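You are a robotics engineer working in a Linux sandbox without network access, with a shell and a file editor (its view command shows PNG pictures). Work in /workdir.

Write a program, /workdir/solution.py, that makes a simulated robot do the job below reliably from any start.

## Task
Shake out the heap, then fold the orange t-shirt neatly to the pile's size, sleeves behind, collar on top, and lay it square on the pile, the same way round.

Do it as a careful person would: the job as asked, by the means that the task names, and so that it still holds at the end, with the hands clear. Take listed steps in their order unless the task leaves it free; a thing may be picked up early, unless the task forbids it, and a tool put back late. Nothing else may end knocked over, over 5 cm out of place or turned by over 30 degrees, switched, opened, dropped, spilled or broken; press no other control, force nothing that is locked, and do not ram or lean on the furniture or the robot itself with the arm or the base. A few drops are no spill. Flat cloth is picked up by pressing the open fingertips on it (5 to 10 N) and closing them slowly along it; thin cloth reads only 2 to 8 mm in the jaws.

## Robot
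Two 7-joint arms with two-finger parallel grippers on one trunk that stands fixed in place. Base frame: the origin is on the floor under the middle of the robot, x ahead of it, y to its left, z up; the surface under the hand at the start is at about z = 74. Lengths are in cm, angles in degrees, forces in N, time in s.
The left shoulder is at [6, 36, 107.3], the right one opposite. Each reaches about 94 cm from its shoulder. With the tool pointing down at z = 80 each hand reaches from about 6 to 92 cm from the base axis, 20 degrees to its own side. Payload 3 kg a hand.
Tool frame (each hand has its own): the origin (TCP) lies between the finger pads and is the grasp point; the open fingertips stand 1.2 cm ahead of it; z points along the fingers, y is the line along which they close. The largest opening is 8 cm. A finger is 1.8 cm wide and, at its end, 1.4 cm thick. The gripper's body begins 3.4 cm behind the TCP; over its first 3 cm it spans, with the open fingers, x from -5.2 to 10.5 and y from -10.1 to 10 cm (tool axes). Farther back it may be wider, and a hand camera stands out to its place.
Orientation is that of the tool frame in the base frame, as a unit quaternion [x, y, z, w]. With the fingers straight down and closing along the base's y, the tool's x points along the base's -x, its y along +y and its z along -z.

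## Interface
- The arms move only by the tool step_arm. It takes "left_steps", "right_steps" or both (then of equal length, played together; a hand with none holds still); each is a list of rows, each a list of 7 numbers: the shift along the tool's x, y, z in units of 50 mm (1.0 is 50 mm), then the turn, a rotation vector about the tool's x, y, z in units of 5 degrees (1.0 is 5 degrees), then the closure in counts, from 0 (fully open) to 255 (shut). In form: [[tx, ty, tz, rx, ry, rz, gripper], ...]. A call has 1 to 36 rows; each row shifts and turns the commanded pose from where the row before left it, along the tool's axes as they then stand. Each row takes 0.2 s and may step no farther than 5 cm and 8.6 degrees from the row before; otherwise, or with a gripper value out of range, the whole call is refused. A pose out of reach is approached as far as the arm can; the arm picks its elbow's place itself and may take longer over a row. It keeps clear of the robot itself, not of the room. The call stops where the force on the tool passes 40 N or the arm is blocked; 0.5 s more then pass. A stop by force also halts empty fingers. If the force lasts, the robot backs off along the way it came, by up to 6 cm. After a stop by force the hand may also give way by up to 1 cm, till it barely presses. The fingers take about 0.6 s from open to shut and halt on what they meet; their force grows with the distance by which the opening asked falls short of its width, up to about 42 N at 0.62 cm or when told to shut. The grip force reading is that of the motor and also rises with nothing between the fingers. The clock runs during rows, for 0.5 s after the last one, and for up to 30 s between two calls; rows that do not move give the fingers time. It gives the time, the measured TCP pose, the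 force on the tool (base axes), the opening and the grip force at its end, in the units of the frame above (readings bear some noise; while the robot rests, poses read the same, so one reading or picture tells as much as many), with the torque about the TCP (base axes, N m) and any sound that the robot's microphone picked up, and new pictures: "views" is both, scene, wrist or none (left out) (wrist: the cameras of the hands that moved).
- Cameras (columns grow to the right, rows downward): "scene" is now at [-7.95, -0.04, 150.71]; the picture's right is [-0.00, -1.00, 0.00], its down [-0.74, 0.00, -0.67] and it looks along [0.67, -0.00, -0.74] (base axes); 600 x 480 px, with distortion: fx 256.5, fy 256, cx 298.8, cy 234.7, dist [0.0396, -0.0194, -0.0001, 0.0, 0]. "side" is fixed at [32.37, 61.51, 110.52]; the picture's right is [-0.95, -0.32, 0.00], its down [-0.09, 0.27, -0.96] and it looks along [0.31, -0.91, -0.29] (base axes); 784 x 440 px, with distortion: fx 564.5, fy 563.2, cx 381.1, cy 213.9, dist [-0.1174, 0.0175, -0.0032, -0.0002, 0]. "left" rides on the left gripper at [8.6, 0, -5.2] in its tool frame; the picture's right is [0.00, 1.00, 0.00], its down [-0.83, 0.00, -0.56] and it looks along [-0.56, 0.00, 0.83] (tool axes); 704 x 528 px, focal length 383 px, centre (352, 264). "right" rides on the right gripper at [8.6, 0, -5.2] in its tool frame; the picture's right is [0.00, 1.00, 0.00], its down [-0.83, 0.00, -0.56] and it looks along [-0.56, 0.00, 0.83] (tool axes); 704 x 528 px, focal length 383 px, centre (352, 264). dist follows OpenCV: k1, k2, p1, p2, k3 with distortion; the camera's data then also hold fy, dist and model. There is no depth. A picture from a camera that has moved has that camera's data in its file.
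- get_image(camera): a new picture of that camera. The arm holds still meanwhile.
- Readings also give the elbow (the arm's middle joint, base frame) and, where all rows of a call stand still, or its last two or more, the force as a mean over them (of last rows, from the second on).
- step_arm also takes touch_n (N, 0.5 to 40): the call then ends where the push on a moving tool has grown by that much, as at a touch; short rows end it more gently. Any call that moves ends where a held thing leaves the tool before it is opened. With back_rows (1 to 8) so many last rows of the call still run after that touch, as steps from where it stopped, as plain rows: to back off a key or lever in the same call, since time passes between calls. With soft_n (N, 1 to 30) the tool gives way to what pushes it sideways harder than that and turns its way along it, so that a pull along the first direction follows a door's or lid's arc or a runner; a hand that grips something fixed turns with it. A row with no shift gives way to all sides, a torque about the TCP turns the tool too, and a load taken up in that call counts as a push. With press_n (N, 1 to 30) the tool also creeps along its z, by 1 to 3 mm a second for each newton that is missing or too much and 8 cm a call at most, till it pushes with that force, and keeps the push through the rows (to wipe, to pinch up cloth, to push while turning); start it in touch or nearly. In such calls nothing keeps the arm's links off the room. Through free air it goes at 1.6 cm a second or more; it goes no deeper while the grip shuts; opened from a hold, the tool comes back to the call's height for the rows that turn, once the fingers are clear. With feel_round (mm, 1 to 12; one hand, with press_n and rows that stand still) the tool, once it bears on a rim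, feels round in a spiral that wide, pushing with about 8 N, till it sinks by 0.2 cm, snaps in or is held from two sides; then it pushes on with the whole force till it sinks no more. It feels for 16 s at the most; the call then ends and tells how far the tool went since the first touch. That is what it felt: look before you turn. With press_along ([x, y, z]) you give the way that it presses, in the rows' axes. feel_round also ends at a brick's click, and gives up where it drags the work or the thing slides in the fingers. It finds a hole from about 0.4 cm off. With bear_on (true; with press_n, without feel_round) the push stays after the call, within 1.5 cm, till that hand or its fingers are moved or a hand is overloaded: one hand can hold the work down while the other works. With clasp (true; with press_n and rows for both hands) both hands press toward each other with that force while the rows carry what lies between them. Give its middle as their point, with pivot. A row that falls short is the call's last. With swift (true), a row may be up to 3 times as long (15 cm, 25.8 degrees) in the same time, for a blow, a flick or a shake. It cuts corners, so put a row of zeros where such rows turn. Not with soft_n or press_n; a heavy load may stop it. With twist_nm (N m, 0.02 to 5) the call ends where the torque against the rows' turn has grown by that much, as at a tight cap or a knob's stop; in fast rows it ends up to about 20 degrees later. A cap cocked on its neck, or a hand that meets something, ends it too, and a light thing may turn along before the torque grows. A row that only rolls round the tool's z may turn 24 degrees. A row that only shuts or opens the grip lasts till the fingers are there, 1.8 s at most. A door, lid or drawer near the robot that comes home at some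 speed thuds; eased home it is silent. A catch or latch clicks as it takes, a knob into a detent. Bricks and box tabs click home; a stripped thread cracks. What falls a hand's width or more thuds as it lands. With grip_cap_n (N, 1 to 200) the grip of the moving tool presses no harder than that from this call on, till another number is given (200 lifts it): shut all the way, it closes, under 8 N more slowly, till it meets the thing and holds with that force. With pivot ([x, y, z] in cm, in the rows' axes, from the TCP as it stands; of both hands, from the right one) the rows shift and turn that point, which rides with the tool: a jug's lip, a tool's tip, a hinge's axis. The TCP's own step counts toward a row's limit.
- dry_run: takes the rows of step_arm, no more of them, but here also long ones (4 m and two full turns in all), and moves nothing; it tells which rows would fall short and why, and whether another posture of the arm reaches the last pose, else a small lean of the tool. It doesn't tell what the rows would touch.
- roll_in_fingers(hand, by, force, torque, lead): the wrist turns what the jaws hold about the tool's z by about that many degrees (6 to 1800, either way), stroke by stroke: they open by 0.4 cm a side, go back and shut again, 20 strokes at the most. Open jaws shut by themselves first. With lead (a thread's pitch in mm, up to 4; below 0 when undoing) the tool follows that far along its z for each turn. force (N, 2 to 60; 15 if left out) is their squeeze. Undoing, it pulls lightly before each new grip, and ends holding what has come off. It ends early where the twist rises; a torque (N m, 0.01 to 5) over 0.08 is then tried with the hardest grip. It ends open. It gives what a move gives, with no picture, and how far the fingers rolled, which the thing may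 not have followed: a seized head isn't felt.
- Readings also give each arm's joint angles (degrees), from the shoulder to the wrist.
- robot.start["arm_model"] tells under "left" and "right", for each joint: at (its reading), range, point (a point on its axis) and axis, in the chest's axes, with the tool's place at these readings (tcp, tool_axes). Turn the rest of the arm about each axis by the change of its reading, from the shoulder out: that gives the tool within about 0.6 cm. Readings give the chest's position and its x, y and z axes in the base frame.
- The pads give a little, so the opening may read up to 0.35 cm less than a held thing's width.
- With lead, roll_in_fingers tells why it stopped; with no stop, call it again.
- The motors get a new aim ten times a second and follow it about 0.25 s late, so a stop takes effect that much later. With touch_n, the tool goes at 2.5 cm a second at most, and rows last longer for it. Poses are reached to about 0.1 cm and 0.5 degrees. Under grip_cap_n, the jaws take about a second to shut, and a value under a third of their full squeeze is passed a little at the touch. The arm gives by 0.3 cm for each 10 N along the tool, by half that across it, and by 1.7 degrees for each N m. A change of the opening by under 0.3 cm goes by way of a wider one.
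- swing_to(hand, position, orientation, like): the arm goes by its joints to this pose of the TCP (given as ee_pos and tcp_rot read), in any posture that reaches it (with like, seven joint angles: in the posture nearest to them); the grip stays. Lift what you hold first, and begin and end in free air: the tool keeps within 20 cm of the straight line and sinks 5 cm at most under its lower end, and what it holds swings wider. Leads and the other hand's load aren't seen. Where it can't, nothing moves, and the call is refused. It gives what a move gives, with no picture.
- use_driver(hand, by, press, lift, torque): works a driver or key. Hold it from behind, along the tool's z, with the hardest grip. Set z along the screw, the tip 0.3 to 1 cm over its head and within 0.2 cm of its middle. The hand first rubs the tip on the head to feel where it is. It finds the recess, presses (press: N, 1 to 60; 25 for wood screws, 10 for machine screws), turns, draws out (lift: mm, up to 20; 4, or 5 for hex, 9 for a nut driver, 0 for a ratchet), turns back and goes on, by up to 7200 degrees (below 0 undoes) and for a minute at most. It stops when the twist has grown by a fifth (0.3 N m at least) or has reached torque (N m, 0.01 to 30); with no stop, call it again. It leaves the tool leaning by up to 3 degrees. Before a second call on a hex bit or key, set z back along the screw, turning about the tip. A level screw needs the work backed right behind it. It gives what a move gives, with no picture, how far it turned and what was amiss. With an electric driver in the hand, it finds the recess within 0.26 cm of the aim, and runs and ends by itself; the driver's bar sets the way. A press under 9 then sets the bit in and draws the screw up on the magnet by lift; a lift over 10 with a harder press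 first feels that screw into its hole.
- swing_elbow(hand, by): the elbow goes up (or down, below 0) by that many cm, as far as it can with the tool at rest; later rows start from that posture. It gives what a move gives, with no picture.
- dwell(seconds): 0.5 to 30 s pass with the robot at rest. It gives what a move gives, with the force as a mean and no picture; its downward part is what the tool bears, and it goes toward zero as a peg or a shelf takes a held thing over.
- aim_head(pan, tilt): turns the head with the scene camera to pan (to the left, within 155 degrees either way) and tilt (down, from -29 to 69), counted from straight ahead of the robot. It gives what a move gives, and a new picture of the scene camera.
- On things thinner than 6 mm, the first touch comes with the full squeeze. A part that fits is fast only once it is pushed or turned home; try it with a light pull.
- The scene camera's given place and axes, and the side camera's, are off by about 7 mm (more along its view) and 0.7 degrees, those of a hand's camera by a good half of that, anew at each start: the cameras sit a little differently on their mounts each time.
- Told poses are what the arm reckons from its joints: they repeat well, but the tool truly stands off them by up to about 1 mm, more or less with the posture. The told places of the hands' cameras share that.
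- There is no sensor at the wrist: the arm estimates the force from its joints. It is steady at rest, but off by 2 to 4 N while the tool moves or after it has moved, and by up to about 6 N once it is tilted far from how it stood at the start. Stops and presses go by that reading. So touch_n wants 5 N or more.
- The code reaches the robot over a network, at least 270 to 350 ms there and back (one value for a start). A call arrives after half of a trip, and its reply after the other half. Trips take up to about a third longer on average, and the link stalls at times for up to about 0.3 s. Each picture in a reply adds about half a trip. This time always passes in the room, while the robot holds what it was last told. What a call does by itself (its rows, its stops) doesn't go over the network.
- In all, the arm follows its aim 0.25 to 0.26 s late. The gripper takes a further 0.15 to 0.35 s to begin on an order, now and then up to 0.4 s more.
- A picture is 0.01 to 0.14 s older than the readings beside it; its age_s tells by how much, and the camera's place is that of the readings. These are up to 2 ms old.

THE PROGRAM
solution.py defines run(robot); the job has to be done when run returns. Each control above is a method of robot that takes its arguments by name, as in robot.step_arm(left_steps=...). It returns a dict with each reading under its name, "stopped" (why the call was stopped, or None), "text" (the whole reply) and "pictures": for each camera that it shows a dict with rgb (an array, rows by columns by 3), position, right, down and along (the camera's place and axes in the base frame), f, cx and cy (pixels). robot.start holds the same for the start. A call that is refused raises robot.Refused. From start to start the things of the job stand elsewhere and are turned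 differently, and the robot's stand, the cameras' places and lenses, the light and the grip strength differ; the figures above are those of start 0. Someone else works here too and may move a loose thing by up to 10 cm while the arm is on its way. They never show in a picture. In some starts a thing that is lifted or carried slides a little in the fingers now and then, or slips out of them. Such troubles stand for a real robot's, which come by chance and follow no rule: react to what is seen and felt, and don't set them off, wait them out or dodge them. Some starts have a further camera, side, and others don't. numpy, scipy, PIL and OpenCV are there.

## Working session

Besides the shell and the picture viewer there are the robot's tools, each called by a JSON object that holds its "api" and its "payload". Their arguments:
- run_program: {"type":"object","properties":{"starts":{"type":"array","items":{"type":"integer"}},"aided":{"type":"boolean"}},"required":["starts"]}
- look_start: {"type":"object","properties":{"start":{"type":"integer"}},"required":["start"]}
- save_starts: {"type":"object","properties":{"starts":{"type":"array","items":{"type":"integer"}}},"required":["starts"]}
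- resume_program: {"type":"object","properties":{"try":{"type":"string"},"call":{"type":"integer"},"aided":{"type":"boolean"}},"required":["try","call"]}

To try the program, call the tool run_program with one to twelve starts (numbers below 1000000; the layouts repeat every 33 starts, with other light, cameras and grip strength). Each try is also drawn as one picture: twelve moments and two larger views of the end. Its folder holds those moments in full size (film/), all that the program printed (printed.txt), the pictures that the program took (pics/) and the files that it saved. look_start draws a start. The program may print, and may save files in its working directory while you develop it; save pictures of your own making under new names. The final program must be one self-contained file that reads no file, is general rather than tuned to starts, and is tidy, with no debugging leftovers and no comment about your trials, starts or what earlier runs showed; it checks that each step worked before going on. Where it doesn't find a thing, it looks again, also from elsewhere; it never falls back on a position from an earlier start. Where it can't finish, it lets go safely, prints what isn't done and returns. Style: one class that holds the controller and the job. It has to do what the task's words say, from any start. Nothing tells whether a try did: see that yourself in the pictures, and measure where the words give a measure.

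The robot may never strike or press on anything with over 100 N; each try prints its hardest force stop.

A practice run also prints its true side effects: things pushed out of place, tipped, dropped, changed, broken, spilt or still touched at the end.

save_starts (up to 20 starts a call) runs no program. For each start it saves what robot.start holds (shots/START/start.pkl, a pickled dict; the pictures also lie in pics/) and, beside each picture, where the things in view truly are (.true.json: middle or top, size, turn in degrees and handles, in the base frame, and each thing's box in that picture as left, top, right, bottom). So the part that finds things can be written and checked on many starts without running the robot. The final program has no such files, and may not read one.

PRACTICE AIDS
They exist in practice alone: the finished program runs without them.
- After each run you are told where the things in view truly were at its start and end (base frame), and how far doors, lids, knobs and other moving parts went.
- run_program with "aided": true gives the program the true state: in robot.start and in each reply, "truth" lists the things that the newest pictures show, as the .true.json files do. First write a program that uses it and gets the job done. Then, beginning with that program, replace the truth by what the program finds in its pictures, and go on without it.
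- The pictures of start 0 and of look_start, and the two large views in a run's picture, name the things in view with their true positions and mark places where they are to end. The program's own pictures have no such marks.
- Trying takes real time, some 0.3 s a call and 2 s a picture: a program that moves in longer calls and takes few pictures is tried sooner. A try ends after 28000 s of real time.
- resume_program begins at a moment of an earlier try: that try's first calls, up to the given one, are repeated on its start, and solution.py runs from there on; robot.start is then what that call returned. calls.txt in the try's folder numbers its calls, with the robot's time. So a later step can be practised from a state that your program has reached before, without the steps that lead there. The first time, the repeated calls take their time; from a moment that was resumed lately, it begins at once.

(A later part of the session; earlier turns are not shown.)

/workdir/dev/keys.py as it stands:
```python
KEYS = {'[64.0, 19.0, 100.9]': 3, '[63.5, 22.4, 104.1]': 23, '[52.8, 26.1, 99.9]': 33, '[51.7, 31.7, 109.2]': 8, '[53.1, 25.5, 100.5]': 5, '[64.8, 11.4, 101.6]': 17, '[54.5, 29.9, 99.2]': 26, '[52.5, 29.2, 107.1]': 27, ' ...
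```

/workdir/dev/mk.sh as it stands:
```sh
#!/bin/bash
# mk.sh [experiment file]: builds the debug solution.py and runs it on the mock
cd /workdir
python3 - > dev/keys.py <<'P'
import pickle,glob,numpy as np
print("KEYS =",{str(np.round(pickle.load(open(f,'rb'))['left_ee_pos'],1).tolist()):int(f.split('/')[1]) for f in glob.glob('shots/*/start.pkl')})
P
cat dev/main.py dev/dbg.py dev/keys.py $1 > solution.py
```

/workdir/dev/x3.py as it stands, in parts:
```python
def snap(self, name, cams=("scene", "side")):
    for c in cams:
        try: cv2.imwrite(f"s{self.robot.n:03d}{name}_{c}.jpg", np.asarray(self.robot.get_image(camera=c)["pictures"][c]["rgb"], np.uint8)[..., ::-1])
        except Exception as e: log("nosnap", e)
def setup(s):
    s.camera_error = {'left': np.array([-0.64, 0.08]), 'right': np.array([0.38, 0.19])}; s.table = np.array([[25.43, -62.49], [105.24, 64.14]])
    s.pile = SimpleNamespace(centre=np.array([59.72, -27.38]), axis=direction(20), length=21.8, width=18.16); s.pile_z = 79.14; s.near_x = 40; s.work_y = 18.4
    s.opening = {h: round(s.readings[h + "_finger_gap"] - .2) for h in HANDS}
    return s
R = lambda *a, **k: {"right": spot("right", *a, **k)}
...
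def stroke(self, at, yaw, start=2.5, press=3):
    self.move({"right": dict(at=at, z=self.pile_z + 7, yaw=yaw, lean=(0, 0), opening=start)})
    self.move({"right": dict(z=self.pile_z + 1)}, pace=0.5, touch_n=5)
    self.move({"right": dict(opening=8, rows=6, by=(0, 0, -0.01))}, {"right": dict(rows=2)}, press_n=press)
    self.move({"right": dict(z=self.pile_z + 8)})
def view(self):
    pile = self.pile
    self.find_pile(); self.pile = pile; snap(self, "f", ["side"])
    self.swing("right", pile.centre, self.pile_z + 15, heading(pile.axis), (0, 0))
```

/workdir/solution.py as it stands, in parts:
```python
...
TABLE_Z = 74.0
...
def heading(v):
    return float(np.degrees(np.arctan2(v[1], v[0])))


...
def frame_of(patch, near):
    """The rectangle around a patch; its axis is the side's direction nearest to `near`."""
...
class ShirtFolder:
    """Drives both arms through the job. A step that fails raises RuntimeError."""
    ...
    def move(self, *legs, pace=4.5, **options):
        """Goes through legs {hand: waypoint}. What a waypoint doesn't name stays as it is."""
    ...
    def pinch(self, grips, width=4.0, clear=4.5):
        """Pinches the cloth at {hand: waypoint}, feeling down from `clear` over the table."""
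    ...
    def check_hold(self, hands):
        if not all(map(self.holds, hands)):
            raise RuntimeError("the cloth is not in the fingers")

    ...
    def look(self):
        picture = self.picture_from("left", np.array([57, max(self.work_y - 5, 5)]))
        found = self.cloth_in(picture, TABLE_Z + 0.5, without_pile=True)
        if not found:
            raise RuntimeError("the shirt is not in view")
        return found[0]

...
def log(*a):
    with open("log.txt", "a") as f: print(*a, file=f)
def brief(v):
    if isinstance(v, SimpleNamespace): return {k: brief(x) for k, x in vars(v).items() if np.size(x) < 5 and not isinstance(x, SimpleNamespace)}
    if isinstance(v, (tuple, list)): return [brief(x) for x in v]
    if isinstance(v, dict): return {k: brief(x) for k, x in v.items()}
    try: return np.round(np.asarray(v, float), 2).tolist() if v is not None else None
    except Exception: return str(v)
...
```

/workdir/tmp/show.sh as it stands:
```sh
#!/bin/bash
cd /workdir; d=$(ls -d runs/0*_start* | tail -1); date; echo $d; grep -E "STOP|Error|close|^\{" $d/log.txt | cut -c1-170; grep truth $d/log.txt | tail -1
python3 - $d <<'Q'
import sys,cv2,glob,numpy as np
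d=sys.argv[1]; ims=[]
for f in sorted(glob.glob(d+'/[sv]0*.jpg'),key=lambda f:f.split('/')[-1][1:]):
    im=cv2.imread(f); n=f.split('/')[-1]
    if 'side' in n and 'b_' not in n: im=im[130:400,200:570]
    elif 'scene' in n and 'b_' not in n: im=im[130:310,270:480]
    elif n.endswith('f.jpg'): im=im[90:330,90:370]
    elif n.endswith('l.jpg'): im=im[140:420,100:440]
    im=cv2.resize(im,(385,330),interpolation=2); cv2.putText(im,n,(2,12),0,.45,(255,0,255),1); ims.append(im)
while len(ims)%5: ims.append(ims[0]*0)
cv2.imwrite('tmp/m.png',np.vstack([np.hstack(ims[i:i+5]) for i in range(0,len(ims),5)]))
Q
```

View /workdir/tmp/m.png

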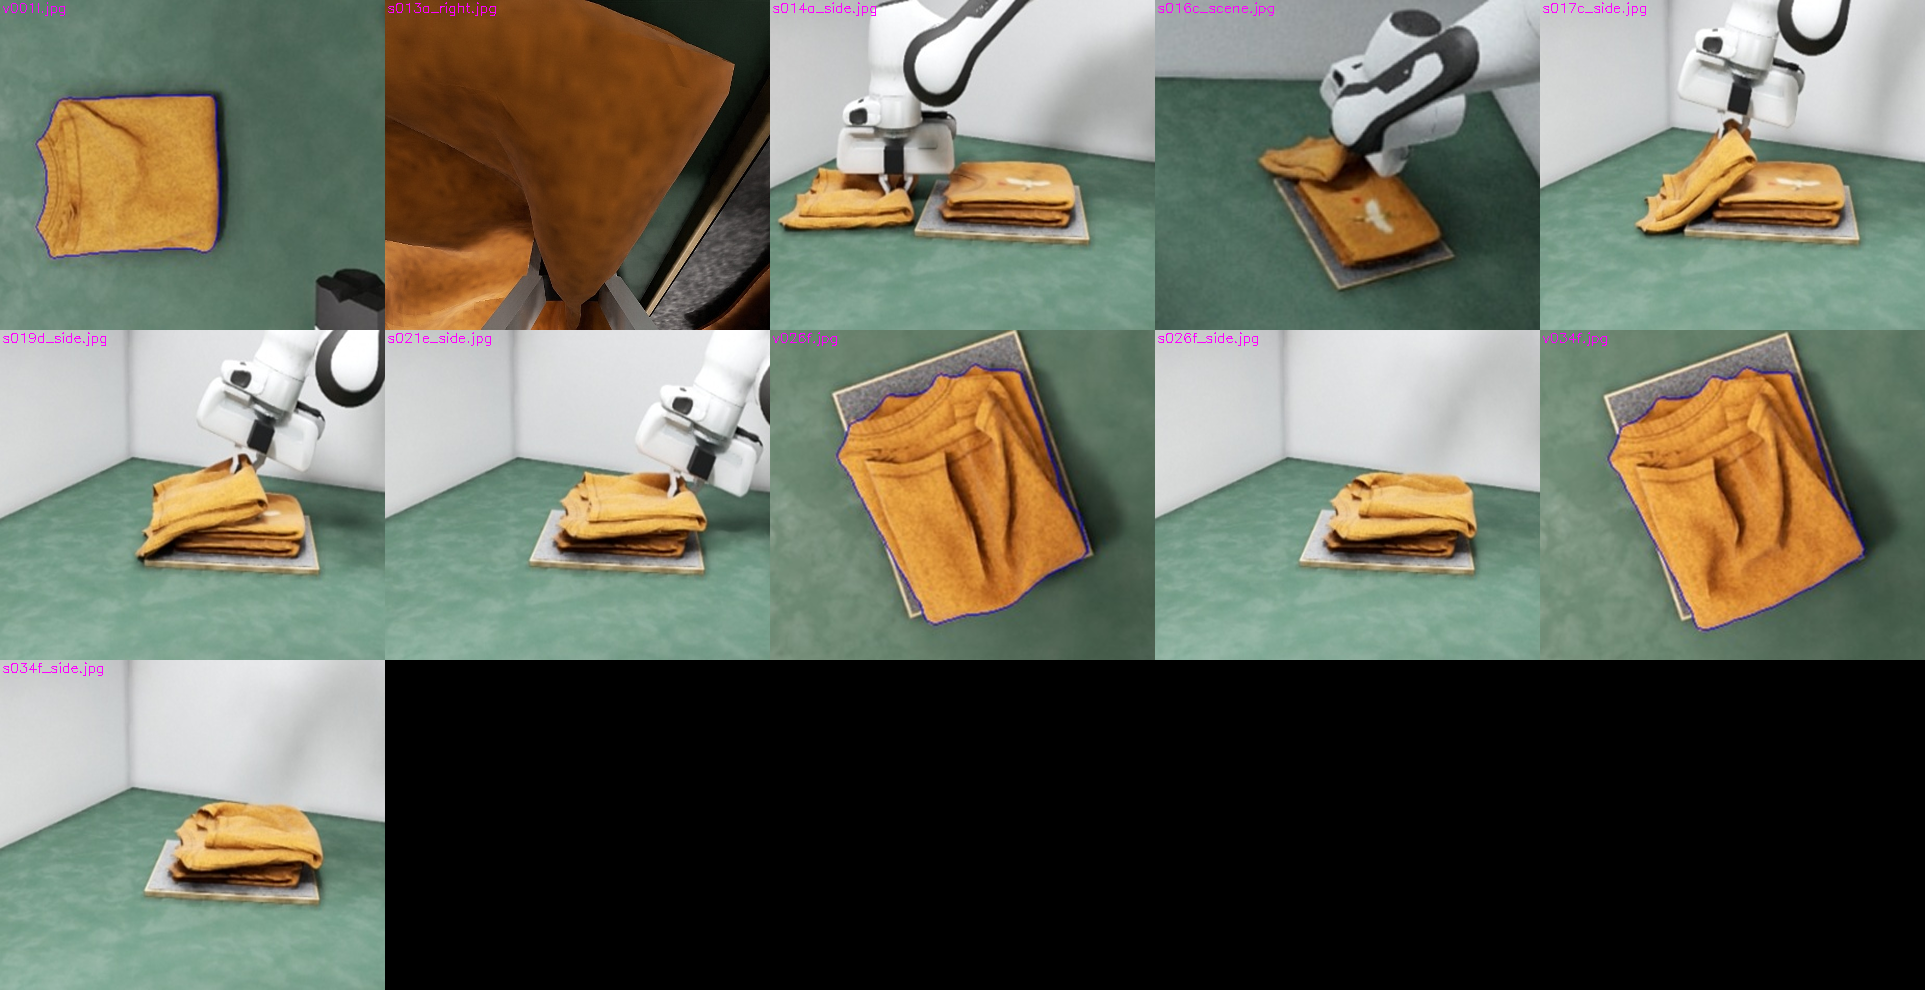

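```bash
cd /workdir
cat > dev/x4.py <<'P'
def experiment(robot, no):
    self = s = setup(ShirtFolder(robot)); s.opening["left"] = 8
    packet = frame_of(self.look(), 90); log(brief(packet))
    pile = self.pile; way = pile.axis
    grip = packet.centre - (packet.length / 2 - 4.4) * packet.axis
    self.pinch({"right": dict(at=grip, yaw=heading(packet.axis) - 90, lean=(0, 0))}, width=8, clear=6)
    yaw = heading(way) + 90; L = packet.length - 4.5
    end = pile.centre - (packet.length / 2 - 5.5) * way
    self.move(R(grip, TABLE_Z + 12), R(grip, self.pile_z + L + 3), pace=2.5); snap(self, "b")
    self.check_hold(["right"])
    self.move(R(end + (L + 5) * way, self.pile_z + L + 3, yaw=yaw), R(end + (L + 7) * way, self.pile_z + L - 3.5), pace=3); snap(self, "c")
    self.move(R(end + (L - 5) * way, self.pile_z + L - 6), pace=2); snap(self, "d", ["side"])
    self.move(R(end + 5 * way, self.pile_z + 6, 12 * way), R(end, self.pile_z + 4.2, 18 * way), pace=2); snap(self, "e", ["side"])
    self.check_hold(["right"])
    self.move({"right": dict(opening=8)}, {"right": dict(rows=2)}); snap(self, "e", ["side"])
    self.move(R(end - 12 * way, self.pile_z + 3.6, 0 * way), {"right": dict(by=(0, 0, 12))}, pace=2)
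    view(self)
    stroke(self, pile.centre + 5.5 * way, heading(way))
    stroke(self, pile.centre + 4 * way, heading(way), 4)
    stroke(self, pile.centre - 9 * way, heading(way), 5, 8); view(self)
P
sed -i "s/im=im\[130:400,200:570\]/im=im[150:380,280:570]/" tmp/show.sh
dev/mk.sh "dev/x3.py dev/x4.py"; python3 -c "import runpy; runpy.run_path('solution.py')"
```

```text
(no output)
```

{"api": "resume_program", "payload": {"try": "017_start3", "call": 146, "aided": true}}

```text
start 3: the program ran to its end; ended at 565 s after 39 calls; force stops 0; side effects: none; picture: runs/024_start3/film.png
truly, at the start (base frame, cm): orange painting t-shirt middle [64.0, -0.1, 76.2], its own corners (two of the hem, then the upper outer ends) [[59.4, -3.1, 74.3], [64.3, 0.6, 74.2], [68.1, -5.7, 74.1], [58.0, 10.7, 74.2]], the middle of its top edge [68.1, 4.1, 74.2], 22% lying open; folded orange t-shirt middle [59.7, -27.4, 78.1], turned -69.0 degrees; folded orange t-shirt middle [60.5, -26.6, 76.0], turned -72.0 degrees; shirt pile board middle [60.0, -26.8, 74.5], turned -70.0 degrees
truly, at the end (base frame, cm): orange painting t-shirt middle [56.2, -28.5, 80.4], its own corners (two of the hem, then the upper outer ends) [[62.9, -21.1, 79.6], [65.6, -30.8, 79.4], [57.5, -21.6, 81.2], [59.6, -32.5, 80.7]], the middle of its top edge [68.1, -23.8, 79.4], 28% lying open; folded orange t-shirt middle [59.7, -27.4, 78.1], turned -69.0 degrees; folded orange t-shirt middle [60.5, -26.6, 76.0], turned -72.0 degrees; shirt pile board middle [60.0, -26.8, 74.5], turned -70.0 degrees
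```

```bash
/workdir/tmp/show.sh; cd /workdir; grep -A1 "'right'}" runs/024_start3/log.txt | grep truth
```

```text
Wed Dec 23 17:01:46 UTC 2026
runs/024_start3
{'centre': [48.71, 20.84], 'axis': [-0.03, 1.0], 'length': 23.07, 'width': 19.21, 'fill': 0.92}
#4 [33s t=491.2] pinch | r [48.9, 13.7, 76.1] F[-1, -1, 2] g7.99/0 e[27, -17, 123] STOP row 6 (right hand): the force on the tool changed by as much as was a
#5 [57s t=495.9] close | r [48.9, 13.8, 76.0] F[0, 2, 6] g0.91/33 e[27, -17, 123] 
#6 [66s t=497.6] close | r [48.9, 13.7, 76.1] F[0, 1, 3] g0.91/32 e[27, -17, 123] 
#25 [187s t=532.9] stroke | r [65.0, -25.5, 80.8] F[-1, 0, 2] g2.51/0 e[29, -31, 130] STOP row 13 (right hand): the force on the tool changed by as much as was 
#29 [211s t=542.0] stroke | r [63.6, -26.0, 81.1] F[3, 1, 3] g4.0/0 e[28, -31, 131] STOP row 13 (right hand): the force on the tool changed by as much as was 
#33 [236s t=551.4] stroke | r [51.4, -30.5, 81.3] F[1, 1, 4] g5.0/0 e[22, -33, 136] STOP row 12 (right hand): the force on the tool changed by as much as was 
      truth {'top_z': 82.7, 'own_corners': [[62.9, -21.1, 79.6], [65.6, -30.8, 79.4], [57.5, -21.6, 81.2], [59.6, -32.5, 80.7]], 'lies_open': 0.28, 'neck': [68.1, -23.8, 79.4]}
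      truth {'top_z': 83.4, 'own_corners': [[63.3, -21.6, 80.3], [65.5, -30.2, 79.5], [57.8, -21.7, 81.2], [59.5, -32.3, 80.7]], 'lies_open': 0.27, 'neck': [67.9, -23.6, 80.3]}
      truth {'top_z': 82.7, 'own_corners': [[62.9, -21.1, 79.6], [65.6, -30.8, 79.4], [57.5, -21.6, 81.2], [59.6, -32.5, 80.7]], 'lies_open': 0.28, 'neck': [68.1, -23.8, 79.4]}
```

View /workdir/tmp/m.png

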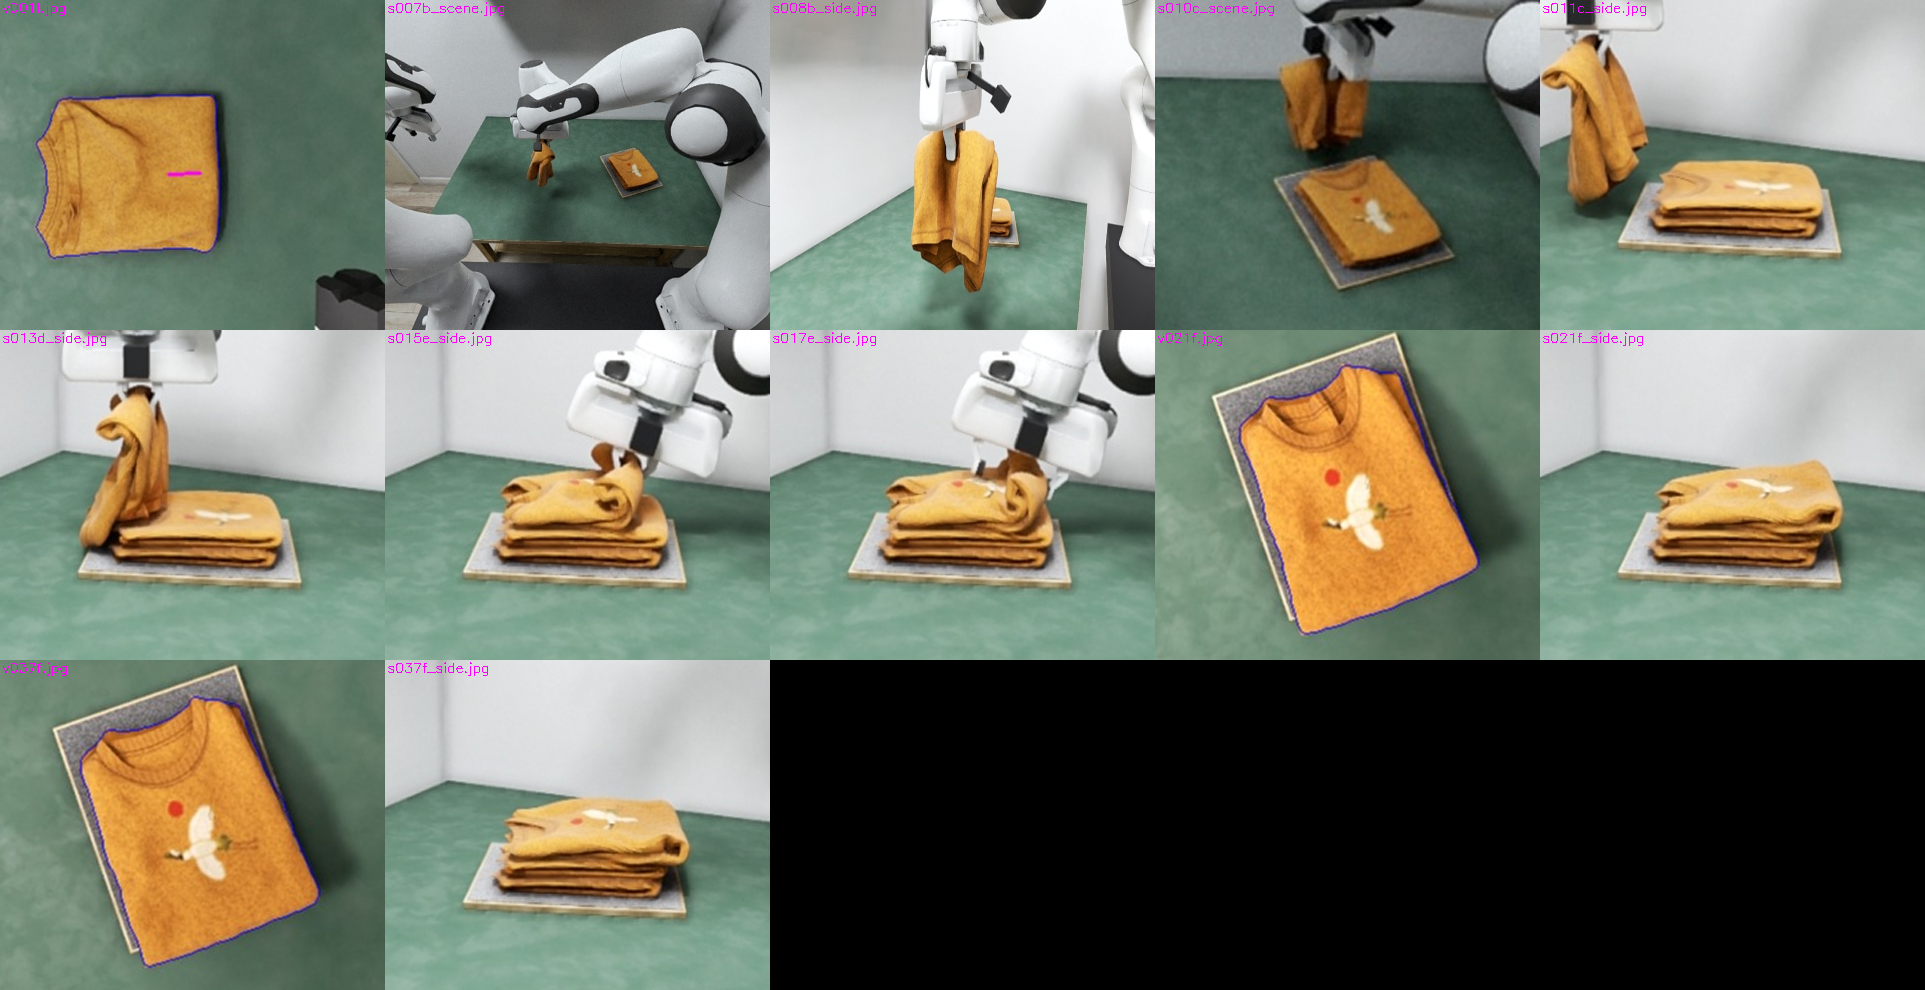

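```bash
cd /workdir; wc -l dev/*.py; cat dev/mk.sh
```

```text
   80 dev/base.py
   61 dev/dbg.py
    8 dev/e1.py
   36 dev/e2.py
   19 dev/e3.py
    1 dev/keys.py
  694 dev/main.py
   34 dev/vis.py
   23 dev/x1.py
   13 dev/x2.py
   32 dev/x3.py
   20 dev/x4.py
 1021 total
#!/bin/bash
# mk.sh [experiment file]: builds the debug solution.py and runs it on the mock
cd /workdir
python3 - > dev/keys.py <<'P'
import pickle,glob,numpy as np
print("KEYS =",{str(np.round(pickle.load(open(f,'rb'))['left_ee_pos'],1).tolist()):int(f.split('/')[1]) for f in glob.glob('shots/*/start.pkl')})
P
cat dev/main.py dev/dbg.py dev/keys.py $1 > solution.py
```

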